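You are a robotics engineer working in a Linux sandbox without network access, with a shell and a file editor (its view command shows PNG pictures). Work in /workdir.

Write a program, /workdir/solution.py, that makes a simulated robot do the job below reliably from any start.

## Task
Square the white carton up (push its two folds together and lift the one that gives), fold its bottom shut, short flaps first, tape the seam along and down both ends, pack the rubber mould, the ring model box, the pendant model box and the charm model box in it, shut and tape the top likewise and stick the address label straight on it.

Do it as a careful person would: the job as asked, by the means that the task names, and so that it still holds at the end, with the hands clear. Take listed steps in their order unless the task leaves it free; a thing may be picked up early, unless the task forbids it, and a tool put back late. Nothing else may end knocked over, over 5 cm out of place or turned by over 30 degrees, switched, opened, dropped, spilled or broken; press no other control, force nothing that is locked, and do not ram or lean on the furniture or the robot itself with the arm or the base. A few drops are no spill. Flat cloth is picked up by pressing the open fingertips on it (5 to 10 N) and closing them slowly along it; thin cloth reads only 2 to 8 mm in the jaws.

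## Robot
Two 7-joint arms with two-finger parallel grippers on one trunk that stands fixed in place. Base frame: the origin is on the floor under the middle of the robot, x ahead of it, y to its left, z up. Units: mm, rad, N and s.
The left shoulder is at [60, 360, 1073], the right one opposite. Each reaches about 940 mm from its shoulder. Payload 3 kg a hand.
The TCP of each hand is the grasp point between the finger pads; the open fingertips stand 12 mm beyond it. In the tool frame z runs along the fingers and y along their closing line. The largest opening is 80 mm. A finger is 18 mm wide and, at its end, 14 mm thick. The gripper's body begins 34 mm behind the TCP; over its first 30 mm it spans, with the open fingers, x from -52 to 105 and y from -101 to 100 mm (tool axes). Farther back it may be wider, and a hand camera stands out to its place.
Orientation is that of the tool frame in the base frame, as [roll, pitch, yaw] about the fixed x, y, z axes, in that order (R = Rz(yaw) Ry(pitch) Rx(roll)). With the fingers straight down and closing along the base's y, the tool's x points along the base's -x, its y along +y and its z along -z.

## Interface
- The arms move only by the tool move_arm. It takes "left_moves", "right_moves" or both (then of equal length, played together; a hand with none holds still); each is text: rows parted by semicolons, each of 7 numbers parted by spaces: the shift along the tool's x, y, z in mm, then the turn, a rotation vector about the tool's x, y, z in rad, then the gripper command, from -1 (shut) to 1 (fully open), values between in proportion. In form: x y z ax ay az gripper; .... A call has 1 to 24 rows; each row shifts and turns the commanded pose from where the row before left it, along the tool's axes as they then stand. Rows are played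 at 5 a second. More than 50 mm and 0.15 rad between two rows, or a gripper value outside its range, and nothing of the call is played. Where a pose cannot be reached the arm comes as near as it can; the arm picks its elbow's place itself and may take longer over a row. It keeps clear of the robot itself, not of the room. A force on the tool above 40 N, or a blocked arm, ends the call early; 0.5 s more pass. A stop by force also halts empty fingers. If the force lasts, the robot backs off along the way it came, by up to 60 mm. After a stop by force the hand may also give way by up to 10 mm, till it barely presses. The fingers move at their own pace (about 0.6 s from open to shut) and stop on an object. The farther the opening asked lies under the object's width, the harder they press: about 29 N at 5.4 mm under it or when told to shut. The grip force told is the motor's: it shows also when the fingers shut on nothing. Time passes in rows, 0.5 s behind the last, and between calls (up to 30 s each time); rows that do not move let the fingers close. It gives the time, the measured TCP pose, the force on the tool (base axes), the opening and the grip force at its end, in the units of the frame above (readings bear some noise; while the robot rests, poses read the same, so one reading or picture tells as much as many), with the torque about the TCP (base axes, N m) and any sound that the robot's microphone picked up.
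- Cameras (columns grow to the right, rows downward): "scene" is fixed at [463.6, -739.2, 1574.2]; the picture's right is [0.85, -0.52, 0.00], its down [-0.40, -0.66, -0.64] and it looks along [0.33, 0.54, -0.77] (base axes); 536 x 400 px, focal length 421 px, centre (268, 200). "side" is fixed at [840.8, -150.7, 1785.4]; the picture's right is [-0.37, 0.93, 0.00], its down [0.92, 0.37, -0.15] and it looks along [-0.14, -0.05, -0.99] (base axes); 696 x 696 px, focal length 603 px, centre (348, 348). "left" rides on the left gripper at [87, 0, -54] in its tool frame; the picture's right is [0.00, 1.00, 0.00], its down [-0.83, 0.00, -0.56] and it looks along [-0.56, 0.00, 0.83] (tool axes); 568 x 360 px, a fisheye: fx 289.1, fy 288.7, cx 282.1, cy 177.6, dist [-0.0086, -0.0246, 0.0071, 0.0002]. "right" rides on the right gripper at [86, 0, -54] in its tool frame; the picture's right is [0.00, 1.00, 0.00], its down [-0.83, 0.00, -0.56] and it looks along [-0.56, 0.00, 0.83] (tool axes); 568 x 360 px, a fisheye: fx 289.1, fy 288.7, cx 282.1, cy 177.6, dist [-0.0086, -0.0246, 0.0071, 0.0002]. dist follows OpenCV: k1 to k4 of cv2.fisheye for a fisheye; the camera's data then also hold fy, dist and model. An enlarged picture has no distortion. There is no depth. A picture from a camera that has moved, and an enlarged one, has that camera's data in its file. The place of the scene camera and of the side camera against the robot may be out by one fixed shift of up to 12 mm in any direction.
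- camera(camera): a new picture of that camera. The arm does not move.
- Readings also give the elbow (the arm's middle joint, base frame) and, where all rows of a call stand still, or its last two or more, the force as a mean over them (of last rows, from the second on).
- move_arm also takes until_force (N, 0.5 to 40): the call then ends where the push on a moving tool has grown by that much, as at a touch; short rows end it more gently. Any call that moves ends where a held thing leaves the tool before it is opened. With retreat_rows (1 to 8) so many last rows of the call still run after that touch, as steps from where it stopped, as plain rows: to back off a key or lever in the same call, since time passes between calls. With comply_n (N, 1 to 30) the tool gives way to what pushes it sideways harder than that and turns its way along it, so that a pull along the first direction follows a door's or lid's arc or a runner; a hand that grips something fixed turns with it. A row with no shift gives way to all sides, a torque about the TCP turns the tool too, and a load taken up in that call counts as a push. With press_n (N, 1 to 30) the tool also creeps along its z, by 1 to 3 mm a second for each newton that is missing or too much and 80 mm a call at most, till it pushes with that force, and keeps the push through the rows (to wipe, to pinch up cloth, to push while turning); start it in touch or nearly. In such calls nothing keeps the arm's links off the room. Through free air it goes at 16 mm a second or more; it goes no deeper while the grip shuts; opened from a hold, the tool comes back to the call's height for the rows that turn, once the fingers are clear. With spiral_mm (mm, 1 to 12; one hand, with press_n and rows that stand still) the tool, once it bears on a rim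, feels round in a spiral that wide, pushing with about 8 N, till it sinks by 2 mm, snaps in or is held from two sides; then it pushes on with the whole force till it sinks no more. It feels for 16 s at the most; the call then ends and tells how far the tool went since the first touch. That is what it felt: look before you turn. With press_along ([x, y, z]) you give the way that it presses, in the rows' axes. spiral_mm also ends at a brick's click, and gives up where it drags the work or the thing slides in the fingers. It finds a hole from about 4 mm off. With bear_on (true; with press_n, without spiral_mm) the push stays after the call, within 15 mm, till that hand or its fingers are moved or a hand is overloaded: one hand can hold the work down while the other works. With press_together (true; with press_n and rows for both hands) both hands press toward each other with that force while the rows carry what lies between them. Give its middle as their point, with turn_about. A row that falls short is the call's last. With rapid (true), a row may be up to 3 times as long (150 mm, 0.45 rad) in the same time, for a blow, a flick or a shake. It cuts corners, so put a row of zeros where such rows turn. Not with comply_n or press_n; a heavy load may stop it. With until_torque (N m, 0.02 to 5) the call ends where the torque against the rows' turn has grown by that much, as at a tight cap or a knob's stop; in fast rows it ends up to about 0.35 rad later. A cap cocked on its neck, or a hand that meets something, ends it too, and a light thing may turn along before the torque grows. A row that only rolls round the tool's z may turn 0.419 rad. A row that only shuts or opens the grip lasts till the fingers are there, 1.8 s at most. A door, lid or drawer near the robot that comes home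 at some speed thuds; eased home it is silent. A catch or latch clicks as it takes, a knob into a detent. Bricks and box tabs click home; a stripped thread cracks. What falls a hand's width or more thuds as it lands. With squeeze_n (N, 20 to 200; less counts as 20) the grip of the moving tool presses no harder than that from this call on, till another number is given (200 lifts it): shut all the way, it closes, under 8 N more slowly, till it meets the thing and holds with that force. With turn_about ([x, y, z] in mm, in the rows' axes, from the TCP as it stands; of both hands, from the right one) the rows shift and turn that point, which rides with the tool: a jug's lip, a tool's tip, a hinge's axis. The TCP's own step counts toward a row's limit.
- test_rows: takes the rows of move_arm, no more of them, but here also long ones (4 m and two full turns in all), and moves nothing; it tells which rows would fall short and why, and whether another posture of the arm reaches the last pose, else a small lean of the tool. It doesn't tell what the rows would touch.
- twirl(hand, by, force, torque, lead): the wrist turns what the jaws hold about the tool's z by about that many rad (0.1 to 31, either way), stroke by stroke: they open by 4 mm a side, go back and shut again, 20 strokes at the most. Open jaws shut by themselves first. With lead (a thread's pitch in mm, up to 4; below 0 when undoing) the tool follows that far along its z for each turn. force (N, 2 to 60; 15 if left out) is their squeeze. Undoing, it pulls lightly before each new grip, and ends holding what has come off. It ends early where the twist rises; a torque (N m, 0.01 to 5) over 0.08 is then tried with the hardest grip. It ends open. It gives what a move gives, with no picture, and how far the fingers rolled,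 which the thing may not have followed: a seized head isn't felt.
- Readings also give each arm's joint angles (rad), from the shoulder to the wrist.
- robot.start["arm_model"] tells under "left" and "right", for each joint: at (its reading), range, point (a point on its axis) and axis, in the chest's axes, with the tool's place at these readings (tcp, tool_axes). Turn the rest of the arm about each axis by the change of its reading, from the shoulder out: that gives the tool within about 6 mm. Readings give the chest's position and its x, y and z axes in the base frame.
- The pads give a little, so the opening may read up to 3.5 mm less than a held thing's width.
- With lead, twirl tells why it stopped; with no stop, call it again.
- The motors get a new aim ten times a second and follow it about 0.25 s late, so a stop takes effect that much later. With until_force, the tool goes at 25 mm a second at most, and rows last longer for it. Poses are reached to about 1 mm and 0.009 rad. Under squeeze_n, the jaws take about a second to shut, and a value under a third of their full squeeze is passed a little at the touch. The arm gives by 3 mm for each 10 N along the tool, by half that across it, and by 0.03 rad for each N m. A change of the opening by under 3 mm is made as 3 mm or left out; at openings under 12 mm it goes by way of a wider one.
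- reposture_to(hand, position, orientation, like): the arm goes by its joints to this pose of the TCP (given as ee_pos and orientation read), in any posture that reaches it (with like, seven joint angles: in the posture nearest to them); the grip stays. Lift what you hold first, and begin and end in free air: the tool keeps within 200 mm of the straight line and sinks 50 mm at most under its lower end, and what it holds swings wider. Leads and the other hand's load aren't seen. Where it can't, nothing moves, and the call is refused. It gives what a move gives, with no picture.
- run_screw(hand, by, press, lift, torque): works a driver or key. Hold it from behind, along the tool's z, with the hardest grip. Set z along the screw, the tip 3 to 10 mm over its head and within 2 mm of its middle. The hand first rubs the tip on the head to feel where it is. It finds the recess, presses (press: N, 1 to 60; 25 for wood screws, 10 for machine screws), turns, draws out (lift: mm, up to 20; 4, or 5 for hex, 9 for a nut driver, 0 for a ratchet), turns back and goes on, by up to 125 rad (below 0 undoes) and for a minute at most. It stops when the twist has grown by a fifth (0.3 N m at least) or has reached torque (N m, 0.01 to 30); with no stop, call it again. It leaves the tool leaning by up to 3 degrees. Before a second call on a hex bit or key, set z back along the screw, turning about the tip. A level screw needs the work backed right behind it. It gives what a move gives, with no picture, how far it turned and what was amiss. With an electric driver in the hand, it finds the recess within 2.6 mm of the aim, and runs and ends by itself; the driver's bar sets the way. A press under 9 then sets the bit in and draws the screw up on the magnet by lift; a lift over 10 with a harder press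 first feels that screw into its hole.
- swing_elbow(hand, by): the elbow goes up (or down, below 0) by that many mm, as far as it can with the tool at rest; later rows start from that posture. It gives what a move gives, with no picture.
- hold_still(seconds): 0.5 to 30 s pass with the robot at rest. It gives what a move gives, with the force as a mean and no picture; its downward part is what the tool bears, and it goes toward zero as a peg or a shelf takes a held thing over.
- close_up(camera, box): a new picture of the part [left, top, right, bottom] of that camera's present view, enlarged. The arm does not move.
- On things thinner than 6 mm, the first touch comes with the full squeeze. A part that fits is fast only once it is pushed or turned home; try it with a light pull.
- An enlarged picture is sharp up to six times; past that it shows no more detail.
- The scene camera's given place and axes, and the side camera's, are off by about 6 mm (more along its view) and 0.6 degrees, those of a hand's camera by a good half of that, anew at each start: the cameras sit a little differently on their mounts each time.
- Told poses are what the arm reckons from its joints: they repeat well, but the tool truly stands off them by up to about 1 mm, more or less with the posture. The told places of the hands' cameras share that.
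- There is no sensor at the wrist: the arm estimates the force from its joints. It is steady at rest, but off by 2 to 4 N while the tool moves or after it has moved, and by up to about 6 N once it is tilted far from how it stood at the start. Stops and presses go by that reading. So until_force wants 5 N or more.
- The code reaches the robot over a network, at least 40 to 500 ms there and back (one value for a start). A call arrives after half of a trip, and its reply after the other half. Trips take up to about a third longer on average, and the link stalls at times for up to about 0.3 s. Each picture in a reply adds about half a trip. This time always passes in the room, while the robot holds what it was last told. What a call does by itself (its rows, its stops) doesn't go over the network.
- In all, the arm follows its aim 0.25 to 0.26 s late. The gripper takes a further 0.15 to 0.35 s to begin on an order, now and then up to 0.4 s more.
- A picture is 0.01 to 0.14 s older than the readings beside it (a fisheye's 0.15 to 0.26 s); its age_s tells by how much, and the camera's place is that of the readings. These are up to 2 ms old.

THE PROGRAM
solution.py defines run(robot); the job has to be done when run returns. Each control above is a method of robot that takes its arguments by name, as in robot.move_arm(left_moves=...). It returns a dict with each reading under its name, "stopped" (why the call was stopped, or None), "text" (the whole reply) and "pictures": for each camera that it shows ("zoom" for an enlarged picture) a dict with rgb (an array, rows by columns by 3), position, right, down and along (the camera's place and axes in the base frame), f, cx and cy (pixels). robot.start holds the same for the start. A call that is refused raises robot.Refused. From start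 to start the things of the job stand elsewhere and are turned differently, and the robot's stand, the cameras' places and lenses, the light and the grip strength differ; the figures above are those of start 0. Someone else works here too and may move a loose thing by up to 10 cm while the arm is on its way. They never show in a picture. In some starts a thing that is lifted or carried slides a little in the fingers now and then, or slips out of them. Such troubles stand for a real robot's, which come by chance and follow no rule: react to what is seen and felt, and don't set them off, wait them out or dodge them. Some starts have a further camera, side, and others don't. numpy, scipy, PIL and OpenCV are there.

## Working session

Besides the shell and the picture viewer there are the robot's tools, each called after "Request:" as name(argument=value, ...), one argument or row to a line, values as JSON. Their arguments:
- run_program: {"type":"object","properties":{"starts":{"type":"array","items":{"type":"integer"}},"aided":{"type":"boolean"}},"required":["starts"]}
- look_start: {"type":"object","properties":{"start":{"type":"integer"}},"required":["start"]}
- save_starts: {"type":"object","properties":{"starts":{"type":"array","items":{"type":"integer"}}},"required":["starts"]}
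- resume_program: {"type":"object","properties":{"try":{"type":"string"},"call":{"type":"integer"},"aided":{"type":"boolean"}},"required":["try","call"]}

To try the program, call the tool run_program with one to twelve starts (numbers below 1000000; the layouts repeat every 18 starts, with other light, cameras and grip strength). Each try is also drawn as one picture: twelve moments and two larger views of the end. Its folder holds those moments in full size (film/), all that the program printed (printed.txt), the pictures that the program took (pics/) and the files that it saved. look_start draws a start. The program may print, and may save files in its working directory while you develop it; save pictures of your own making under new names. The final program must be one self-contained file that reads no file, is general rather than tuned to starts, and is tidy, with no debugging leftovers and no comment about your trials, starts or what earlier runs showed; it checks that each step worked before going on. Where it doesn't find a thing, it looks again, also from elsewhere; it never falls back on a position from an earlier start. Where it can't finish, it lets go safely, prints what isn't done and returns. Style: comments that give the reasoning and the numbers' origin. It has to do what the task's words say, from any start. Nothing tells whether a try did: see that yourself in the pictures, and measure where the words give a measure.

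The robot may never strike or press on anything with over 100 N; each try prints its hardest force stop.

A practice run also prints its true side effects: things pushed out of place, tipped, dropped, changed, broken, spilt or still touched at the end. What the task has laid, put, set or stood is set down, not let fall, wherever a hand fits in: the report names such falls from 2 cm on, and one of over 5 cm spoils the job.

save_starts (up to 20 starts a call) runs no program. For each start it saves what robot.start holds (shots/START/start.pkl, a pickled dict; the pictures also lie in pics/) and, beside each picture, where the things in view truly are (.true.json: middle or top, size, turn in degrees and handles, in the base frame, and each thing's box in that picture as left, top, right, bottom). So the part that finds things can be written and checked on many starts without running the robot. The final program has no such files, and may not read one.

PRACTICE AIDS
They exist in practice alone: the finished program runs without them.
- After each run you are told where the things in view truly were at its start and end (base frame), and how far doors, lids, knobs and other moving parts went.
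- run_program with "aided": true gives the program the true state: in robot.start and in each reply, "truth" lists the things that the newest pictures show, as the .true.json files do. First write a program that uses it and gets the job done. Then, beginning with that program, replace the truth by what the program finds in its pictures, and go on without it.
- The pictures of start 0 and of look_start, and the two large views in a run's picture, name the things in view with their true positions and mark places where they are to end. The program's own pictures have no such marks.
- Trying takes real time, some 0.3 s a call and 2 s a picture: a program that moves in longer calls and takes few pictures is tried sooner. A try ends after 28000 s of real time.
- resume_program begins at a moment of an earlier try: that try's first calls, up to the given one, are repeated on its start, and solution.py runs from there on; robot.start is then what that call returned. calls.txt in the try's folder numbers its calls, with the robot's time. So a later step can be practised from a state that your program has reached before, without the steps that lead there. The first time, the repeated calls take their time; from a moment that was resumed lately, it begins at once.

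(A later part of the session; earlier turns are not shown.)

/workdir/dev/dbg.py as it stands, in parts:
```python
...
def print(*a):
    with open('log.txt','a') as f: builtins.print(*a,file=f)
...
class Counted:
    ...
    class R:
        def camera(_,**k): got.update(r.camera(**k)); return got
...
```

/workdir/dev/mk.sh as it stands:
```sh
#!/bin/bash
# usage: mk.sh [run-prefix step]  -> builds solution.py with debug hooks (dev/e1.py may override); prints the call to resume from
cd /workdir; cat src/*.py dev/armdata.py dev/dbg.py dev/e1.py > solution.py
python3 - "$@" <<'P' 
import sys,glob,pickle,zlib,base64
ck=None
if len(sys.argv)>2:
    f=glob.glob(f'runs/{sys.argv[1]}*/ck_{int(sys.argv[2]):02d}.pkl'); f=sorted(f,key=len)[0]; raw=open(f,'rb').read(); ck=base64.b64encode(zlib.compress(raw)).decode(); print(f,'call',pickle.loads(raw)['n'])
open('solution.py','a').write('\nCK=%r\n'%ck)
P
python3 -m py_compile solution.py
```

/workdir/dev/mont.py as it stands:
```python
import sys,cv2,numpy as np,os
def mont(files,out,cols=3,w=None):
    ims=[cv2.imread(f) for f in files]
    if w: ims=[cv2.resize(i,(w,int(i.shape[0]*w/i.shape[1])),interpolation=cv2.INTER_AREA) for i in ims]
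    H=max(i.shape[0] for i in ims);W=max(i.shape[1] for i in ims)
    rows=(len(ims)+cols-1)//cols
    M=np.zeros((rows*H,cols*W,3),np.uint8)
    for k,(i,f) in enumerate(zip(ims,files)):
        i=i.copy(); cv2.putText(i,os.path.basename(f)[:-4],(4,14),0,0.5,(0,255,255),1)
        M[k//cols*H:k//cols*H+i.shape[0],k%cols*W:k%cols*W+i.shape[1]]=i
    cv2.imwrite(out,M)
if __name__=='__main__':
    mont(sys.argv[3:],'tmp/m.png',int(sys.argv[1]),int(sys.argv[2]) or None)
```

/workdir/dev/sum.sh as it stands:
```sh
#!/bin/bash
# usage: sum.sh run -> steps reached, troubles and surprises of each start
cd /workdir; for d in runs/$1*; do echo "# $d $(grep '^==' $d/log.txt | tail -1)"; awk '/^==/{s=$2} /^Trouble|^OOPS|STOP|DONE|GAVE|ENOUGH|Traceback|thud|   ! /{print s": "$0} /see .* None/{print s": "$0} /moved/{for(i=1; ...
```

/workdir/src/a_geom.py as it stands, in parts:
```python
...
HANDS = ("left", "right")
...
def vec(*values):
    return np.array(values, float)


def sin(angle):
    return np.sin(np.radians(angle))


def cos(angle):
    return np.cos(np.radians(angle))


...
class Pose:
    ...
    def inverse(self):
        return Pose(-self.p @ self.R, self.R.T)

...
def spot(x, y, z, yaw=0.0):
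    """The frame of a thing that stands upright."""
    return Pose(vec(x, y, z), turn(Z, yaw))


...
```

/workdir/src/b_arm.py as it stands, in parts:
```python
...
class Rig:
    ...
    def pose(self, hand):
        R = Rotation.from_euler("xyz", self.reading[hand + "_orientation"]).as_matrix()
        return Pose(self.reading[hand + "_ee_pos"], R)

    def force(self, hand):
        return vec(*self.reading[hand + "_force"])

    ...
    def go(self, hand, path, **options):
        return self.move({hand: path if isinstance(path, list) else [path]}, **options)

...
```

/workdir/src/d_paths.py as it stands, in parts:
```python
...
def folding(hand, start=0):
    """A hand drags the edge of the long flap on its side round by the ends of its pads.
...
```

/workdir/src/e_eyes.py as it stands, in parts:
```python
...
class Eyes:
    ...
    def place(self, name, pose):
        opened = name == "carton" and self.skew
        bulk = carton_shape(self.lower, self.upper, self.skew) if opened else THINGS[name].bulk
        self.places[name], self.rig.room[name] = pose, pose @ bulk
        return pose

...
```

Request:
run_program(
  starts=[2,10,11,16],
  aided=true,
)

```text
start 2: the program ran to its end; ended at 1416 s after 854 calls; force stops 0; side effects: none; picture: runs/085_start2/film.png
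truly, at the start (base frame, mm): white carton middle [540.0, -135.0, 742.0], turned -65.0 degrees; rubber mould middle [586.0, 121.0, 750.0], turned -176.0 degrees; white carton inside top [502.0, -153.0, 818.0], turned -65.0 degrees; ring model box middle [472.0, 45.0, 758.0], turned -29.0 degrees; pendant model box middle [541.0, 205.0, 755.0], turned 1.0 degrees; charm model box middle [476.0, 132.0, 755.0], turned 164.0 degrees; address label middle [700.0, 172.0, 815.0], turned -83.0 degrees; white carton back bottom flap middle [525.0, -308.0, 751.0], turned to 0.0 degrees (shut 90.0, open 0.0); white carton front bottom flap middle [462.0, -172.0, 742.0], turned to 0.0 degrees (shut 90.0, open 0.0); white carton left bottom flap middle [453.0, -143.0, 748.0], turned to 0.0 degrees (shut 90.0, open 0.0); white carton back wall middle [604.0, -271.0, 751.0], turned to 178.0 degrees (shut 90.0, open 0.0); white carton left wall middle [527.0, -108.0, 748.0], turned to 2.0 degrees (shut 90.0, open 0.0); label feeder middle [726.0, 175.0, 777.0], turned -83.0 degrees; white carton left top flap middle [602.0, -73.0, 748.0], turned to 0.0 degrees (shut 90.0, open 0.0); white carton back top flap middle [682.0, -234.0, 751.0], turned to 0.0 degrees (shut 90.0, open 0.0); white carton front top flap middle [618.0, -99.0, 742.0], turned to 0.0 degrees (shut 90.0, open 0.0)
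truly, at the end (base frame, mm): white carton middle [604.0, -230.0, 790.0], turned 156.0 degrees; rubber mould middle [656.0, -113.0, 756.0], turned -114.0 degrees; white carton inside top [635.0, -160.0, 748.0], turned 156.0 degrees; ring model box middle [619.0, -196.0, 762.0], turned -23.0 degrees; pendant model box middle [646.0, -126.0, 781.0], turned 66.0 degrees; charm model box middle [615.0, -192.0, 795.0], turned -114.0 degrees; address label middle [648.0, -127.0, 840.0], turned -114.0 degrees
truly, parts that move: white carton back bottom flap turns from 90 (shut) to 0 (open) degrees: 0 at the start, -1.5 to 90.3 on the way, 90 at the end; white carton front bottom flap turns from 90 (shut) to 0 (open) degrees: 0 at the start, -1.6 to 90.3 on the way, 89.9 at the end; white carton left bottom flap turns from 90 (shut) to 0 (open) degrees: 0 at the start, 0 to 111.9 on the way, 89.7 at the end; white carton back wall turns from 90 (shut) to 0 (open) degrees: 178 at the start, 80.2 to 178 on the way, 90.7 at the end; white carton left wall turns from 90 (shut) to 0 (open) degrees: 2 at the start, 2 to 99.8 on the way, 89.3 at the end; white carton left top flap turns from 90 (shut) to 0 (open) degrees: 0 at the start, 0 to 108.1 on the way, 89.9 at the end; white carton back top flap turns from 90 (shut) to 0 (open) degrees: 0 at the start, -1.5 to 90.3 on the way, 90.2 at the end; white carton front top flap turns from 90 (shut) to 0 (open) degrees: 0 at the start, -2.7 to 90.3 on the way, 90.2 at the end

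start 10: the program ran to its end; ended at 1465 s after 844 calls; force stops 0; side effects: none; picture: runs/085_start10/film.png
truly, at the start (base frame, mm): white carton middle [652.0, -209.0, 742.0], turned -97.0 degrees; rubber mould middle [643.0, 147.0, 750.0], turned 69.0 degrees; white carton inside top [610.0, -204.0, 818.0], turned -97.0 degrees; ring model box middle [468.0, -210.0, 758.0], turned 70.0 degrees; pendant model box middle [528.0, 21.0, 755.0], turned -179.0 degrees; charm model box middle [401.0, -49.0, 755.0], turned 125.0 degrees; address label middle [665.0, -14.0, 815.0], turned -71.0 degrees; white carton back bottom flap middle [548.0, -347.0, 751.0], turned to 0.0 degrees (shut 90.0, open 0.0); white carton right bottom flap middle [549.0, -378.0, 744.0], turned to -0.0 degrees (shut 90.0, open 0.0); label feeder middle [690.0, -6.0, 777.0], turned -71.0 degrees; white carton front bottom flap middle [566.0, -199.0, 742.0], turned to 0.0 degrees (shut 90.0, open 0.0); white carton back wall middle [634.0, -358.0, 751.0], turned to 178.0 degrees (shut 90.0, open 0.0); white carton left bottom flap middle [573.0, -169.0, 748.0], turned to 0.0 degrees (shut 90.0, open 0.0); white carton right wall middle [631.0, -388.0, 744.0], turned to 2.0 degrees (shut 90.0, open 0.0); white carton left wall middle [655.0, -179.0, 748.0], turned to 2.0 degrees (shut 90.0, open 0.0); white carton back top flap middle [720.0, -368.0, 751.0], turned to 0.0 degrees (shut 90.0, open 0.0)
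truly, at the end (base frame, mm): white carton middle [614.0, -316.0, 790.0], turned 168.0 degrees; rubber mould middle [640.0, -200.0, 754.0], turned 168.0 degrees; white carton inside top [630.0, -241.0, 748.0], turned 168.0 degrees; ring model box middle [622.0, -282.0, 762.0], turned -101.0 degrees; pendant model box middle [638.0, -206.0, 779.0], turned -101.0 degrees; charm model box middle [618.0, -287.0, 795.0], turned -12.0 degrees; address label middle [636.0, -204.0, 840.0], turned -102.0 degrees
truly, parts that move: white carton back bottom flap turns from 90 (shut) to 0 (open) degrees: 0 at the start, -1.5 to 90.3 on the way, 90 at the end; white carton right bottom flap turns from 90 (shut) to 0 (open) degrees: -0 at the start, -0 to 108.2 on the way, 89.7 at the end; white carton front bottom flap turns from 90 (shut) to 0 (open) degrees: 0 at the start, -1.5 to 90.3 on the way, 90 at the end; white carton back wall turns from 90 (shut) to 0 (open) degrees: 178 at the start, 80.1 to 178 on the way, 90.6 at the end; white carton left bottom flap turns from 90 (shut) to 0 (open) degrees: 0 at the start, 0 to 108.6 on the way, 89.7 at the end; white carton right wall turns from 90 (shut) to 0 (open) degrees: 2 at the start, 2 to 99.9 on the way, 89.4 at the end; white carton left wall turns from 90 (shut) to 0 (open) degrees: 2 at the start, 2 to 99.9 on the way, 89.4 at the end; white carton back top flap turns from 90 (shut) to 0 (open) degrees: 0 at the start, -1.6 to 90.3 on the way, 90.2 at the end

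start 11: the program ran to its end; ended at 1571 s after 908 calls; force stops 0; side effects: none; picture: runs/085_start11/film.png
truly, at the start (base frame, mm): white carton middle [552.0, -180.0, 742.0], turned -96.0 degrees; rubber mould middle [607.0, -11.0, 750.0], turned 109.0 degrees; white carton inside top [510.0, -176.0, 818.0], turned -96.0 degrees; ring model box middle [544.0, 78.0, 758.0], turned -142.0 degrees; pendant model box middle [510.0, 238.0, 755.0], turned -22.0 degrees; charm model box middle [652.0, 116.0, 755.0], turned -1.0 degrees; address label middle [777.0, 49.0, 815.0], turned -83.0 degrees; white carton back wall middle [536.0, -329.0, 751.0], turned to 178.0 degrees (shut 90.0, open 0.0); white carton back top flap middle [622.0, -338.0, 751.0], turned to 0.0 degrees (shut 90.0, open 0.0); white carton right wall middle [533.0, -359.0, 744.0], turned to 2.0 degrees (shut 90.0, open 0.0); white carton right top flap middle [615.0, -368.0, 744.0], turned to -0.0 degrees (shut 90.0, open 0.0); white carton back bottom flap middle [450.0, -320.0, 751.0], turned to 0.0 degrees (shut 90.0, open 0.0); white carton right bottom flap middle [451.0, -351.0, 744.0], turned to -0.0 degrees (shut 90.0, open 0.0); white carton front top flap middle [638.0, -189.0, 742.0], turned to 0.0 degrees (shut 90.0, open 0.0); white carton left wall middle [555.0, -150.0, 748.0], turned to 2.0 degrees (shut 90.0, open 0.0); white carton left top flap middle [637.0, -159.0, 748.0], turned to 0.0 degrees (shut 90.0, open 0.0)
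truly, at the end (base frame, mm): white carton middle [594.0, -246.0, 790.0], turned 154.0 degrees; rubber mould middle [641.0, -142.0, 754.0], turned -25.0 degrees; white carton inside top [627.0, -177.0, 748.0], turned 154.0 degrees; ring model box middle [608.0, -213.0, 762.0], turned -115.0 degrees; pendant model box middle [640.0, -146.0, 779.0], turned -116.0 degrees; charm model box middle [607.0, -213.0, 795.0], turned -116.0 degrees; address label middle [639.0, -145.0, 840.0], turned -116.0 degrees
truly, parts that move: white carton back wall turns from 90 (shut) to 0 (open) degrees: 178 at the start, 81.1 to 178 on the way, 91 at the end; white carton back top flap turns from 90 (shut) to 0 (open) degrees: 0 at the start, -1.5 to 90.3 on the way, 90.2 at the end; white carton right wall turns from 90 (shut) to 0 (open) degrees: 2 at the start, 2 to 98.9 on the way, 89 at the end; white carton right top flap turns from 90 (shut) to 0 (open) degrees: -0 at the start, -0.1 to 107.4 on the way, 89.9 at the end; white carton back bottom flap turns from 90 (shut) to 0 (open) degrees: 0 at the start, -1.5 to 90.3 on the way, 90 at the end; white carton right bottom flap turns from 90 (shut) to 0 (open) degrees: -0 at the start, -0 to 105.9 on the way, 89.7 at the end; white carton front top flap turns from 90 (shut) to 0 (open) degrees: 0 at the start, -2.8 to 90.3 on the way, 90.2 at the end; white carton left wall turns from 90 (shut) to 0 (open) degrees: 2 at the start, 2 to 98.9 on the way, 89 at the end

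start 16: the program ran to its end; ended at 515 s after 279 calls; force stops 2, the hardest at 44 N; side effects: pc carton back bottom is still touched; pc carton front bottom is still touched; picture: runs/085_start16/film.png
truly, at the start (base frame, mm): white carton middle [653.0, -147.0, 742.0], turned -98.0 degrees; rubber mould middle [626.0, 67.0, 750.0], turned -31.0 degrees; white carton inside top [611.0, -141.0, 818.0], turned -98.0 degrees; ring model box middle [531.0, 50.0, 758.0], turned -2.0 degrees; pendant model box middle [579.0, 242.0, 755.0], turned 57.0 degrees; charm model box middle [487.0, 177.0, 755.0], turned 126.0 degrees; address label middle [744.0, 157.0, 815.0], turned -95.0 degrees; white carton back bottom flap middle [546.0, -284.0, 751.0], turned to 0.0 degrees (shut 90.0, open 0.0); white carton front bottom flap middle [568.0, -135.0, 742.0], turned to 0.0 degrees (shut 90.0, open 0.0); white carton left bottom flap middle [576.0, -106.0, 748.0], turned to 0.0 degrees (shut 90.0, open 0.0); white carton right bottom flap middle [546.0, -314.0, 744.0], turned to -0.0 degrees (shut 90.0, open 0.0); white carton back wall middle [632.0, -296.0, 751.0], turned to 178.0 degrees (shut 90.0, open 0.0); white carton left wall middle [657.0, -118.0, 748.0], turned to 2.0 degrees (shut 90.0, open 0.0); white carton right wall middle [628.0, -326.0, 744.0], turned to 2.0 degrees (shut 90.0, open 0.0); white carton back top flap middle [717.0, -308.0, 751.0], turned to 0.0 degrees (shut 90.0, open 0.0); white carton front top flap middle [739.0, -160.0, 742.0], turned to 0.0 degrees (shut 90.0, open 0.0)
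truly, at the end (base frame, mm): white carton middle [560.0, -239.0, 864.0], turned -25.0 degrees; rubber mould middle [626.0, 67.0, 750.0], turned -31.0 degrees; white carton inside top [593.0, -170.0, 906.0], turned -25.0 degrees; ring model box middle [531.0, 50.0, 758.0], turned -2.0 degrees; pendant model box middle [579.0, 242.0, 755.0], turned 57.0 degrees; charm model box middle [487.0, 177.0, 755.0], turned 126.0 degrees; address label middle [744.0, 157.0, 815.0], turned -95.0 degrees; white carton back bottom flap middle [618.0, -132.0, 933.0], turned to 57.2 degrees (shut 90.0, open 0.0); white carton right bottom flap middle [659.0, -199.0, 909.0], turned to 88.9 degrees (shut 90.0, open 0.0); white carton front bottom flap middle [561.0, -239.0, 950.0], turned to 0.9 degrees (shut 90.0, open 0.0); white carton left bottom flap middle [533.0, -143.0, 911.0], turned to 86.0 degrees (shut 90.0, open 0.0); white carton back wall middle [632.0, -103.0, 864.0], turned to 92.6 degrees (shut 90.0, open 0.0); white carton right wall middle [693.0, -217.0, 864.0], turned to 87.4 degrees (shut 90.0, open 0.0); white carton left wall middle [500.0, -125.0, 864.0], turned to 87.4 degrees (shut 90.0, open 0.0); white carton back top flap middle [632.0, -104.0, 778.0], turned to 0.9 degrees (shut 90.0, open 0.0); white carton front top flap middle [561.0, -239.0, 778.0], turned to 1.1 degrees (shut 90.0, open 0.0)
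truly, parts that move: white carton back bottom flap turns from 90 (shut) to 0 (open) degrees: 0 at the start, -1.5 to 90.3 on the way, 57.2 at the end; white carton front bottom flap turns from 90 (shut) to 0 (open) degrees: 0 at the start, -1.7 to 0.9 on the way, 0.9 at the end; white carton left bottom flap turns from 90 (shut) to 0 (open) degrees: 0 at the start, 0 to 107.5 on the way, 86 at the end; white carton right bottom flap turns from 90 (shut) to 0 (open) degrees: -0 at the start, -0 to 108.4 on the way, 88.9 at the end; white carton back wall turns from 90 (shut) to 0 (open) degrees: 178 at the start, 80.5 to 178 on the way, 92.6 at the end; white carton left wall turns from 90 (shut) to 0 (open) degrees: 2 at the start, 2 to 99.5 on the way, 87.4 at the end; white carton right wall turns from 90 (shut) to 0 (open) degrees: 2 at the start, 2 to 99.5 on the way, 87.4 at the end; white carton back top flap turns from 90 (shut) to 0 (open) degrees: 0 at the start, -0.2 to 1.6 on the way, 0.9 at the end
```

```bash
cd /workdir && dev/sum.sh 085
```

```text
# runs/085_start10 == 12 stick the label on #739 t=1314
1:   see carton #124 [ 471.2 -385.   818.4] -113.8 moved 14.2 0.2 q98/1 sk89.5 [-3. -0.  0. -2.] TRUE [ 470.  -384.   818.8] y-114.0 sk[89.6]  
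3:   see carton #249 [ 494.3 -213.8  863.9] 4.1 moved 13.9 1.1 q90/1 sk87.6 [86. 41. 85.  1.] TRUE [ 495. -211.  864.] y4.0 sk[87.4] Kb43 fb-2 ft2 lb8
12: DONE #842 t=1465
# runs/085_start11 == 12 stick the label on #819 t=1440
1:    STOP stopped in row 5 (left hand): the held thing left the tool; the commanded pose is now the measured one
1: Trouble: stopped in row 5 (left hand): the held thing left the tool; the commanded pose is now the measured one
1: OOPS #54 Trouble erect/bring/set_aside/pick/shift/go/move
1:   see rubber #96 [664.2 -12.5 739.9] -163.4 moved 56.0 4.2 q89/2 true [664.0, -12.0, 750.0] 107.0
1:   see carton #187 [ 545.7 -105.5  818.4] -102.5 moved 12.1 0.1 q98/1 sk89.7 [-1.  0.  0. -3.] TRUE [ 544.  -103.5  818.8] y-102.0 sk[89.6]  
3:   see carton #305 [ 590.5 -116.8  863.9] -19.1 moved 12.7 0.3 q98/1 sk87.1 [87. 43. 86. -0.] TRUE [ 592.  -114.8  864. ] y-19.0 sk[87.4] Kb44 fb-1 
10:   see carton #738 [ 559.7 -149.   789.6] -26.5 moved 13.8 2.7 q98/1 sk91.6 [86. 42. 86.  0.] TRUE [ 562. -147.  790.] y154.0 sk[88.9] Kb90 Kt43 fb
12: DONE #908 t=1571
# runs/085_start16 == 3 fold the bottom shut #129 t=226
1:   see carton #83 [ 543.4 -301.   818. ] -111.2 moved 13.1 0.1 q98/1 sk89.8 [ 4. -1.  0. -1.] TRUE [ 544.  -299.5  818.8] y-111.0 sk[89.5]  
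3:   see carton #208 [ 597.3 -168.5  863.5] -26.0 moved 15.2 0.7 q96/1 sk88.2 [91. 43. 86. -0.] TRUE [ 598.2 -166.5  864. ] y-25.0 sk[87.4] Kb43 Kt1 f
3: Trouble: the carton is not as expected
3: OOPS #208 Trouble fold/stand_by_flaps/confirm/check
3:    STOP stopped in row 3 (right hand): the force on the tool passed its limit at 44 N (the readings are from after the stop); the commanded pose is
3: Trouble: stopped in row 3 (right hand): the force on the tool passed its limit at 44 N (the readings are from after the stop); the commanded pose i
3: OOPS #244 Trouble fold/bring/drag/go/move
3:    STOP stopped in row 3 (right hand): the force on the tool passed its limit at 43 N (the readings are from after the stop); the commanded pose is
3: Trouble: stopped in row 3 (right hand): the force on the tool passed its limit at 43 N (the readings are from after the stop); the commanded pose i
3: OOPS #277 Trouble fold/bring/drag/go/move
3: ENOUGH
# runs/085_start2 == 12 stick the label on #748 t=1271
1:   see carton #96 [ 518.8 -263.1  818.4] -119.2 moved 14.4 0.6 q98/1 sk89.3 [ 2.  1. -1. -3.] TRUE [ 517.2 -261.   818.8] y-119.0 sk[89.3]  
3:   see carton #212 [ 528.4 -231.8  863.9] 4.4 moved 14.8 0.3 q95/1 sk86.1 [87. 42. 86.  1.] TRUE [ 527.5 -229.   864. ] y4.0 sk[87.4] Kb44 Kt1 fb-1 
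3:   see carton #223 [ 534.5 -158.2  863.9] 3.9 moved 73.9 0.5 q87/1 sk78.6 [85. 37. 87. 13.] TRUE [ 520.8 -157.5  864. ] y4.0 sk[89.7] Kb38 Kt2 fb14 
3: Trouble: the carton is not as expected
3: OOPS #223 Trouble fold/stand_by_flaps/confirm/check
3:   see carton #230 [ 519.6 -158.   863.9] 3.7 moved 14.9 0.2 q96/1 sk89.9 [86. 38. 81. 15.] TRUE [ 520.8 -157.5  864. ] y4.0 sk[89.7] Kb38 Kt2 fb14 
7:   see ring #491 [444.7 -13.1 739.9] -117.0 moved 66.5 2.0 q76/9 true [447.0, -15.0, 758.0] -27.0
10:   see carton #666 [512.8 -84.3 789.6] -25.6 moved 13.6 1.8 q98/1 sk89.8 [85. 42. 87.  2.] TRUE [514. -82. 790.] y155.0 sk[89.3] Kb90 Kt43 fb90 lt8
12: DONE #854 t=1416
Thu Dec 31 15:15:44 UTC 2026
```

View /workdir/runs/085_start2/film.png

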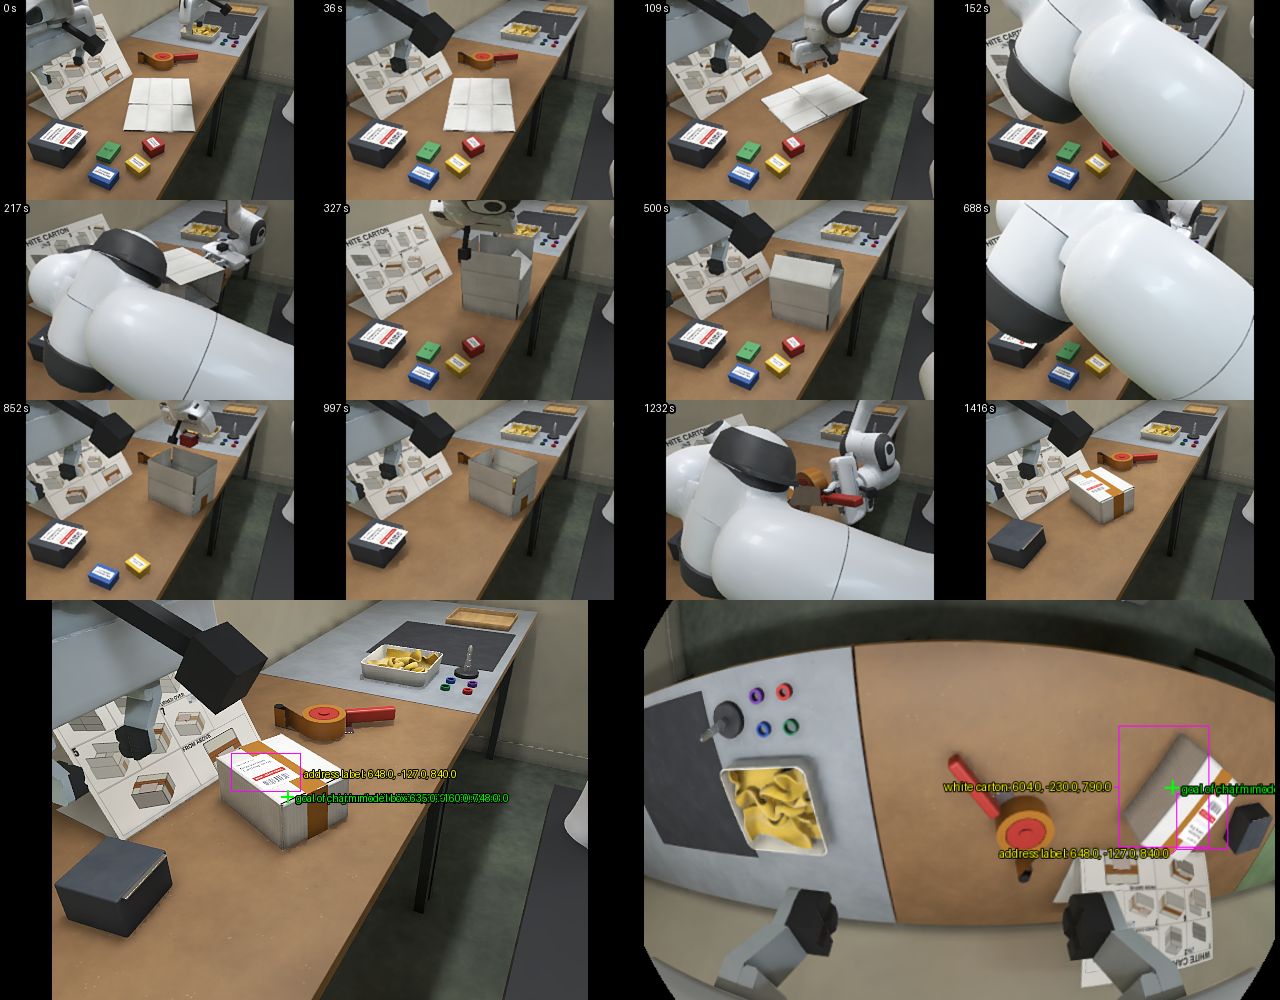

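```bash
cd /workdir && cp -r src bak/src_c10a; awk '/^== 2/,/^== 7/' runs/085_start2/log.txt | sed 's/\[ */[/g; s/  */ /g' | cut -c1-170
```

```text
== 2 stand the carton bottom up #114 t=195
 squeeze 22
rolled t=223 l p[624.6 -184.7 873.9] F[6.6 7.5 -0.6] o40.0 | r p[504.9 -395. 873.8] F[-3. -7.5 -0.3] o40.0
 see carton #139 [520.3 -262.7 863.9] -119.9 moved 3.0 0.3 q98/1 sk86.8 [0. -1. 57. -1.] TRUE [519.8 -262.5 864. ] y-119.0 sk[86.0] fb-2 lb56 
== 3 fold the bottom shut #139 t=238
 see carton #142 [519.7 -264.3 863.9] -119.4 moved 1.7 0.5 q98/1 sk85.9 [1. 1. 56. -2.] TRUE [519.8 -262.5 864. ] y-119.0 sk[86.0] fb-2 lb56 
 see gun #146 [623.8 -592.4 739.9] 36.6 moved 4.1 0.3 q95/1 
 see feeder #149 [701.1 170.5 739.9] 7.0 moved 0.4 0.2 q91/1 
 see rubber #152 [588.2 120.3 739.9] -86.0 moved 0.8 0.4 q89/1 true [586.0, 121.0, 750.0] -176.0
 see ring #155 [474.7 43.9 739.9] -118.7 moved 2.5 0.5 q86/1 true [472.0, 45.0, 758.0] -29.0
 see pendant #158 [543. 204. 739.9] 0.6 moved 1.9 1.2 q90/1 true [541.0, 205.0, 755.0] 1.0
 see charm #161 [478.6 130.6 739.9] -16.6 moved 2.5 0.3 q89/1 true [476.0, 132.0, 755.0] 164.0
 site [512. -220. 864.] 6 [0.25 0.25 0.07 140. ] 34s
 hop left True d0.47 err 0.00 31.5s [-0.01 -0.63 -0.04 2.39 -0.02 1.39 -0.03] [0.21 -0.48 0.37 2.54 0.2 1.08 0.44] 
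 see carton #166 [519.1 -262. 863.9] -119.3 moved 2.3 0.2 q97/1 sk86.0 [1. -1. 56. -1.] TRUE [519.8 -262.5 864. ] y-119.0 sk[86.0] fb-2 lb56 
 see carton #175 [507.8 -223. 863.9] 5.8 moved 5.6 0.2 q98/1 sk85.7 [-2. -2. 57. -0.] TRUE [511. -221. 864.] y6.0 sk[86.1] fb-1 lb56 
 see carton #185 [512.1 -220.5 863.9] 5.9 moved 5.0 0.1 q98/1 sk85.8 [1. 1. 55. -1.] TRUE [511. -221. 864.] y6.0 sk[86.1] fb-1 lb56 
 see carton #197 [515.9 -224. 863.9] 4.1 moved 5.2 1.8 q95/1 sk86.0 [54. -0. 56. -1.] TRUE [515.5 -224.8 864. ] y4.0 sk[86.3] Kb-2 fb-1 ft1 lb57 rb54 
hold t=349 r p[516.4 -261.6 910. ] F[-0.8 2.2 7.3] o80.1
f40 t=356 l p[513.7 -186.5 977.2] F[-0.7 1.5 7.1] o70.0
f95 t=363 l p[515.5 -208. 928.4] F[1.1 0. 10. ] o70.0
 see carton #212 [528.4 -231.8 863.9] 4.4 moved 14.8 0.3 q95/1 sk86.1 [87. 42. 86. 1.] TRUE [527.5 -229. 864. ] y4.0 sk[87.4] Kb44 Kt1 fb-1 ft1 lb84 
f40 t=380 r p[532.8 -270.7 975.5] F[-0.4 -2.2 6.1] o70.0
f95 t=383 r p[530.6 -249.1 923.2] F[-0.6 0.6 -0.6] o70.0
 see carton #223 [534.5 -158.2 863.9] 3.9 moved 73.9 0.5 q87/1 sk78.6 [85. 37. 87. 13.] TRUE [520.8 -157.5 864. ] y4.0 sk[89.7] Kb38 Kt2 fb14 lb86 
Trouble: the carton is not as expected
OOPS #223 Trouble fold/stand_by_flaps/confirm/check
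fail t=390 l p[514.6 -49.9 1095.8] F[0.9 -0.3 -1.1] o70.0 | r p[542.1 -413. 1096.6] F[-0.2 0.4 -0.9] o70.0
 T v01_fail carton [526, -234, 864] y4.0 t90 Kbf=38 Ktf=2 fbf=14 lbf=86 lw=89.7
 see carton #230 [519.6 -158. 863.9] 3.7 moved 14.9 0.2 q96/1 sk89.9 [86. 38. 81. 15.] TRUE [520.8 -157.5 864. ] y4.0 sk[89.7] Kb38 Kt2 fb14 lb86 rb86 
 see gun #234 [623.7 -592.3 739.9] 36.4 moved 0.1 0.1 q95/1 
 see feeder #239 [701.6 171.7 739.9] 7.0 moved 1.3 0.0 q93/1 
 see rubber #242 [588.2 120.5 739.9] -86.0 moved 0.1 0.0 q89/1 true [586.0, 121.0, 750.0] -176.0
 see ring #245 [475.6 44.9 739.9] -118.5 moved 1.3 0.2 q86/1 true [472.0, 45.0, 758.0] -29.0
 see pendant #248 [543.2 204.3 739.9] 0.7 moved 0.3 0.0 q90/1 true [541.0, 205.0, 755.0] 1.0
 see charm #251 [478.5 130.7 739.9] -16.0 moved 0.1 0.5 q91/1 true [476.0, 132.0, 755.0] 164.0
 site [520. -158. 864.] 4 same [0.25 0.25 0. 140. ] 36s
 hop left True d0.67 err 0.02 31.8s [-0.07 -0.42 0.61 2.44 0.61 1.02 -0.37] [-0.09 -0.55 0.64 2.52 0.36 1.12 0.31] 
 see carton #260 [521.2 -159.4 863.9] 3.7 moved 2.1 0.0 q93/1 sk88.7 [86. 37. 79. 15.] TRUE [520.8 -157.5 864. ] y4.0 sk[89.7] Kb38 Kt2 fb14 ft-1 lb86 
f40 t=466 r p[524.4 -197.4 975.7] F[0. -1.1 6.2] o70.0
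f95 t=469 r p[522.1 -174.8 928.6] F[-1.1 0.2 14.1] o70.0
 see carton #270 [521.2 -156.3 863.9] 3.6 moved 3.0 0.2 q96/1 sk88.0 [86. 37. 85. 43.] TRUE [521.2 -154.5 864. ] y4.0 sk[89.0] Kb38 Kt1 fb45 lb87 
== 4 tape the bottom #270 t=477
 see gun #278 [625.2 -591.4 739.9] 36.7 moved 1.7 0.2 q94/1 
picked t=494 r p[660.6 -565. 898.7] F[-0.6 0.5 -5.2] o22.1
 see carton #291 [522.8 -157.9 863.9] 3.4 moved 2.2 0.1 q97/1 sk88.9 [85. 36. 86. 45.] TRUE [521. -154.5 864. ] y4.0 sk[89.0] Kb38 fb45 lb87 rb87 
hold t=514 l p[460.6 -162.9 927.7] F[2. -0.2 13.5] o68.9
draw aim [133. 0. -55.] dev [-2. 2.6 -0.5] sw 38 F [1.7 0.9 -5.4] o22.1 L [2. -1. 13.]
 heard rip, rip
 heard rip
draw aim [90. -0. 9.] dev [-4.2 2. 2.7] sw 21 F [1.1 0.4 -1.5] o22.1 L [-3. -1. 13.]
 press aim [89. 0. 7.] dev [-4.1 2. 4.3] sw 21 F [1.4 0.5 0.6] o22.1 L [-3. -1. 13.]
 heard rip, rip
draw aim [40. -0. 7.] dev [-3.2 1.2 4.1] sw 16 F [1.7 0.6 3. ] o22.1 L [-2. -1. 13.]
slid t=531 l p[597.2 -155.6 927.2] F[-3.6 -0.3 13.7] o69.4 | r p[780.3 -141.9 1093.8] F[0. 0.3 -4.3] o22.1
 heard rip, rip, rip
 heard rip, rip
draw aim [-100. -0. 7.] dev [0.7 1.3 4.4] sw -15 F [1.5 0.1 5. ] o22.1 L [-0. 0. -1.]
 heard rip
draw aim [-120. -0. -11.] dev [-3.7 1.6 -1. ] sw -69 F [-1.8 -0.4 -3.6] o21.8 L [0. 0. 14.]
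bear aim [-114. -0. -11.] dev [-7.4 3. -4.2] sw -68 F [-7.8 0.4 -3.2] o21.8 L [4. 0. 13.]
 heard rip
draw aim [-112. -0. -59.] dev [-8.6 3.5 -4.3] sw -68 F [-9.4 0.2 -3.3] o21.8 L [6. -0. 13.]
draw aim [-114. -0. -59.] dev [-3.9 2.6 0. ] sw -44 F [-2.3 0.2 -4.3] o22.1 L [5. 0. 13.]
 heard snap
draw aim [-114. -0. -59.] dev [-5.1 2.7 -0.3] sw -40 F [-3. -0.4 -4.7] o22.1 L [5. -0. 13.]
draw aim [-139. -0. 68.] dev [-0.8 1.3 1.3] sw -20 F [0.6 0.2 -5.9] o22.1 L [4. 0. 13.]
 see gun #332 [624.3 -588.8 739.9] 36.3 moved 2.7 0.3 q94/1 
 see carton #336 [660.7 -147.4 863.9] 4.2 moved 2.8 0.7 q95/1 sk90.0 [90. 90. 90. 90.] TRUE [659. -146.5 864. ] y4.0 sk[89.4] Kb90 fb90 lb90 
 see carton #340 [658.2 -145.2 863.9] 4.0 moved 3.4 0.1 q96/1 sk89.3 [90. 90. 90. 90.] TRUE [659.2 -146.2 864. ] y4.0 sk[89.4] Kb90 fb90 lb90 rb90 
== 5 turn the carton over #340 t=596
 see carton #346 [657.9 -146.9 863.9] 4.0 moved 1.8 0.0 q87/1 sk89.1 [90. 90. 90. 90.] TRUE [659. -146.5 864. ] y4.0 sk[89.4] Kb90 fb90 lb90 rb90 
 see gun #349 [623.3 -591.9 739.9] 36.3 moved 3.3 0.1 q94/1 
 see feeder #352 [701.1 171.1 739.9] 7.0 moved 0.8 0.0 q91/1 
 see rubber #355 [587.4 120.3 739.9] -85.7 moved 0.8 0.2 q89/1 true [586.0, 121.0, 750.0] -176.0
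 see ring #358 [473.8 44.3 739.9] -118.5 moved 1.9 0.0 q86/1 true [472.0, 45.0, 758.0] -29.0
 see pendant #361 [541.6 204.1 739.9] 0.5 moved 1.6 0.2 q90/1 true [541.0, 205.0, 755.0] 1.0
 see charm #364 [477. 130.6 739.9] -16.2 moved 1.5 0.2 q89/1 true [476.0, 132.0, 755.0] 164.0
 site [512. -280. 864.] -6 [0.25 0.25 0.06 0. ] 8s
 hop left True d0.50 err 0.01 10.0s [-1.81 1.21 2.33 2.31 -0.77 1.81 0.75] [-1.39 0.85 2.15 2.48 -0.69 1.31 1.19] 
 see carton #369 [658.7 -146.3 863.9] 3.9 moved 1.0 0.2 q85/1 sk89.5 [90. 90. 90. 90.] TRUE [659. -146.5 864. ] y4.0 sk[89.4] Kb90 fb90 lb90 
 see carton #377 [513.8 -279.5 863.9] -6.1 moved 1.4 0.1 q90/1 sk87.7 [90. 90. 90. 90.] TRUE [513. -279.2 864. ] y-6.0 sk[89.4] Kb90 Kt-1 fb90 ft1 lb90 rb90 
 squeeze 27
rolled t=684 l p[524.3 -188.9 800.7] F[0.2 13.3 2.3] o40.3 | r p[504. -371.1 801.8] F[0.6 -12.2 0.5] o40.3
 see carton #406 [513.3 -280.1 789.6] -7.3 moved 0.8 1.2 q94/1 sk89.7 [0. -1. -0. 2.] TRUE [512.8 -279.2 790. ] y173.0 sk[89.4] Kt-1 fb90 rb90 
== 6 pack the rubber mould #406 t=702
 see carton #409 [510.1 -278.7 789.6] -7.4 moved 3.4 0.1 q97/1 sk91.5 [-1. -0. 1. 1.] TRUE [512.8 -279.2 790. ] y173.0 sk[89.4] Kb90 Kt-1 rb90 
 see gun #413 [622.9 -590.1 739.9] 36.2 moved 1.9 0.1 q95/1 
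 see feeder #416 [701.1 171.3 739.9] 6.9 moved 0.2 0.2 q91/1 
 see rubber #419 [588.7 120.4 739.9] -86.1 moved 1.3 0.3 q89/1 true [586.0, 121.0, 750.0] -176.0
 see ring #422 [475.1 43.9 739.9] -118.7 moved 1.4 0.3 q86/1 true [472.0, 45.0, 758.0] -29.0
 see pendant #425 [542.7 204.2 739.9] 0.9 moved 1.1 0.4 q90/1 true [541.0, 205.0, 755.0] 1.0
 see charm #428 [478.8 130.8 739.9] -16.3 moved 1.8 0.1 q91/1 true [476.0, 132.0, 755.0] 164.0
 site [512. -260. 790.] -12 [0.25 0.25 0.04 0. ] 4s
 see carton #436 [512.3 -280.3 789.6] -7.4 moved 2.6 0.1 q93/1 sk90.3 [-1. -3. 1. 2.] TRUE [512.8 -279.2 790. ] y173.0 sk[89.4] Kt-1 fb90 rb90 
 see carton #444 [509.9 -264.5 789.6] -13.1 moved 5.2 1.1 q92/1 sk91.9 [-1. -3. 2. 1.] TRUE [512.5 -262.5 790. ] y168.0 sk[89.4] Kt-1 fb90 rb90 
 see rubber #451 [586.5 121.4 739.9] -86.3 moved 2.4 0.2 q89/1 true [586.0, 121.0, 750.0] -176.0
picked t=763 r p[600.1 122.2 893.6] F[-0.1 1. -0.6] o63.8
 see carton #460 [514. -260.9 789.6] -12.5 moved 5.5 0.6 q86/1 sk90.2 [1. -3. -2. -2.] TRUE [512.5 -262.5 790. ] y168.0 sk[89.4] Kb90 Kt-1 rb90 
down t=786 r p[525.5 -210.6 784.8] F[0.6 0.8 0.5] o63.6
[0.33 51.59 -4.85] -25.25
== 7 pack the ring model box #475 t=797
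```

```bash
cd /workdir && for s in 2 10 11 16; do echo "# $s"; grep -E "^(hold|f40|f95)" runs/085_start$s/log.txt | sed 's/ t=.*F\[/ [/; s/\[ */[/g; s/  */ /g; s/ o.*//' | tr '\n' ' '; echo; grep -E "squeeze|^\[|label|^goal|^pinch" runs/085_start$s/log.txt | sed 's/\[ */[/g; s/  */ /g' | tr '\n' ';'; echo; done; awk '/^== 1 /,/^slack/' runs/085_start11/log.txt | sed 's/\[ */[/g; s/  */ /g' | cut -c1-170 | head -24
```

```text
# 2
hold [-0.8 2.2 7.3] f40 [-0.7 1.5 7.1] f95 [1.1 0. 10. ] f40 [-0.4 -2.2 6.1] f95 [-0.6 0.6 -0.6] f40 [0. -1.1 6.2] f95 [-1.1 0.2 14.1] hold [2. -0.2 13.5] hold [2.2 2.3 7.1] f40 [0.5 1.7 6. ] f95 [-2.4 1.5 13.6] f40 [0.3 -2.4 4.7] f95 [1.7 0.9 16.9] hold [-0.4 0.7 17. ] 
 squeeze 22; squeeze 27;[0.33 51.59 -4.85] -25.25;[-0.18 -51.51 -4.85] -10.25;[-0.88 50.66 10.45] 4.75;[-0.11 -50.94 29.95] 19.75;== 12 stick the label on #748 t=1271;pinch t=1324 l p[655.2 166.4 831.1] F[-0.5 -2.3 1.9] o0.3;goal [651.06 -128.44 839.4 ] -23.926159767023975; label [646.99 -126.87 839.4 ] -23.005412484362566 0.6666666666666666;
# 10
hold [-0.4 1.5 8.5] f40 [0.7 2.4 3.3] f95 [1.6 -0.6 10. ] f40 [3.1 -2.1 6.7] f95 [-1.8 -0.3 15.3] hold [1.8 -0.9 13.7] hold [-0.2 4. 4.6] f40 [2.5 0.1 4.9] f95 [1.9 -0.1 12.2] f40 [-0.9 -0.4 5.2] f95 [-0.2 1.6 17.6] hold [2.1 -3.1 14. ] 
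 squeeze 25; squeeze 28;[0.36 52.26 -5.25] -25.25;[0.94 -50.87 -4.95] -10.25;[-0.35 51.35 7.45] 4.75;[-0.09 -52.02 23.15] 19.75;== 12 stick the label on #739 t=1314;pinch t=1367 l p[625.3 -28.9 830.3] F[-0.5 -3.6 0.3] o0.4;goal [640.24 -207.14 839.4 ] -11.734346190242906; label [632.39 -205.05 839.4 ] -13.474156824563739 0.6666666666666666;
# 11
hold [1. 1.4 7.8] f40 [1.5 3.4 4.7] f95 [-2.3 2.4 10.6] f40 [1.8 -0.2 5.9] f95 [0.6 -0.2 8.8] hold [-2.4 -0.1 12.5] hold [2.1 1.7 5.5] f40 [0.2 2.2 1.7] f95 [0.2 0.4 6.6] f40 [-1.3 0. 5.1] f95 [1.1 1.1 13. ] hold [0.7 3.5 12. ] 
 squeeze 25; squeeze 23;[-0.33 51.57 -5.15] -25.25;[-2.45 -50.72 -4.55] -10.25;[-0.97 52.32 10.95] 4.75;[-0.86 -51.11 23.05] 19.75;== 12 stick the label on #819 t=1440;pinch t=1474 l p[733.3 43. 830. ] F[-1.5 0.8 -0.1] o0.3;goal [643.42 -147.73 839.4 ] -25.680241602163782; label [637.76 -145.6 839.4 ] -24.041093600010374 0.6666666666666666;
# 16
hold [1. 2.1 6. ] f40 [-0.5 2. 5.6] f95 [-2.1 2.3 9.3] 
 squeeze 21;
== 1 square the carton up #42 t=68
 site [548. -80. 740.] -102 [0.25 0.25 0.15 0. ] 25s
 see rubber #50 [607.4 -11.4 739.9] -161.1 moved 1.1 0.1 q89/1 true [607.0, -11.0, 750.0] 109.0
 STOP stopped in row 5 (left hand): the held thing left the tool; the commanded pose is now the measured one
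Trouble: stopped in row 5 (left hand): the held thing left the tool; the commanded pose is now the measured one
OOPS #54 Trouble erect/bring/set_aside/pick/shift/go/move
fail t=105 l p[606.6 -11.2 860.9] F[0.8 1.5 -3.7] o35.1 | r p[420.4 -620. 1180.1] F[0.3 -0.8 -0.3] o80.1
 T v01_fail carton [552, -180, 742] y-96.0 t0 lw=2
 see carton #61 [542.7 -254.7 739.9] -96.0 moved 0.5 0.1 q97/1 
 see gun #64 [633.1 -575.3 739.9] 19.4 moved 1.5 0.2 q95/1 
 see feeder #67 [776.3 48.5 739.9] 6.7 moved 2.1 0.1 q92/1 
 see rubber #70 [608.7 -10.6 739.9] -159.4 moved 1.5 1.6 q87/1 true [608.0, -10.0, 750.0] 111.0
 see ring #73 [545.2 76.9 739.9] -143.3 moved 0.5 0.7 q87/1 true [544.0, 78.0, 758.0] -142.0
 see pendant #76 [510.3 236.5 739.9] -22.5 moved 0.6 0.3 q89/1 true [510.0, 238.0, 755.0] -22.0
 see charm #79 [653.7 114.6 739.9] -1.4 moved 1.6 0.2 q88/1 true [652.0, 116.0, 755.0] -1.0
 site [548. -80. 740.] -102 [0.25 0.25 0.15 0. ] 15s
 see rubber #86 [608.2 -9.9 739.9] -159.3 moved 0.8 0.2 q89/1 true [608.0, -10.0, 750.0] 111.0
picked t=165 l p[608.6 -9.9 886.3] F[0.6 -0.2 -2.9] o0.0
 see rubber #96 [664.2 -12.5 739.9] -163.4 moved 56.0 4.2 q89/2 true [664.0, -12.0, 750.0] 107.0
 see rubber #99 [665.3 -12.8 739.9] -163.4 moved 1.1 0.0 q89/1 true [664.0, -12.0, 750.0] 107.0
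picked t=188 l p[645. -18.9 886.5] F[1. 0.7 -2.7] o46.5
 aside rubber mould False 15.0 148
 see rubber #111 [619.1 290.8 739.9] -158.6 moved 1.2 0.8 q89/1 true [619.0, 292.0, 750.0] 111.0
 see ring #114 [545.4 78.2 739.9] -142.5 moved 1.2 0.8 q86/1 true [544.0, 78.0, 758.0] -142.0
```

```bash
cd /workdir && sed -n 208,224p runs/085_start2/calls.txt | tr '\n' ';'; python3 dev/mont.py 2 600 runs/085_start2/v01_fail.png runs/085_start2/v02_res.png; ls runs/085_start2/v*png
```

```text
208 369.5 s move_arm;209 370.5 s reposture_to;210 371.2 s move_arm;211 371.3 s camera;212 371.5 s camera;213 374.2 s move_arm;214 379.6 s move_arm;215 380.3 s move_arm;216 383.1 s move_arm;217 386.3 s move_arm;218 387.2 s reposture_to;219 388.0 s move_arm;220 389.4 s reposture_to;221 390.2 s move_arm;222 390.3 s camera;223 390.5 s camera;224 390.9 s camera;runs/085_start2/v01_fail.png
runs/085_start2/v02_res.png
```

View /workdir/tmp/m.png

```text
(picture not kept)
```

```bash
cd /workdir && cat > dev/e1.py <<'E'
UNTIL=3
def after(job):
    rig,eyes=job.rig,job.eyes
    for h in HANDS: rig.aim[h]=rig.pose(h); rig.jaws[h]=70
    eyes.upper=vec(87,42,86,1); c=eyes.place('carton',spot(528.4,-231.8,863.9,4.4))
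    approach, first, second, back = c @ list(folding('right', 1))
    rig.go('right', approach[1:-1], step=25); f0=rig.force('right')
    for p in approach[-1:]+first+second[:7]:
        rig.go('right',p,step=5)
        T={}
        for cam in ('left','right'): T.update({t['name']:t for t in rig.robot.camera(camera=cam).get('truth')})
        t=T.get('white carton front bottom flap'); w=T.get('white carton'); u=T.get('white carton front top flap') or T.get('white carton back top flap')
        if t:
            e=vec(*t['centre'])+38*(c.R@vec(0,sin(t['now']),cos(t['now'])))
            print(t['now'],(rig.pose('right').inverse()@e).round(1),((rig.force('right')-f0)@c.R).round(1),w and (c.inverse()@vec(*w['centre'])).round(),u and u['now'])
E
dev/mk.sh 085_start2 3
```

```text
runs/085_start2/ck_03.pkl call 139
```

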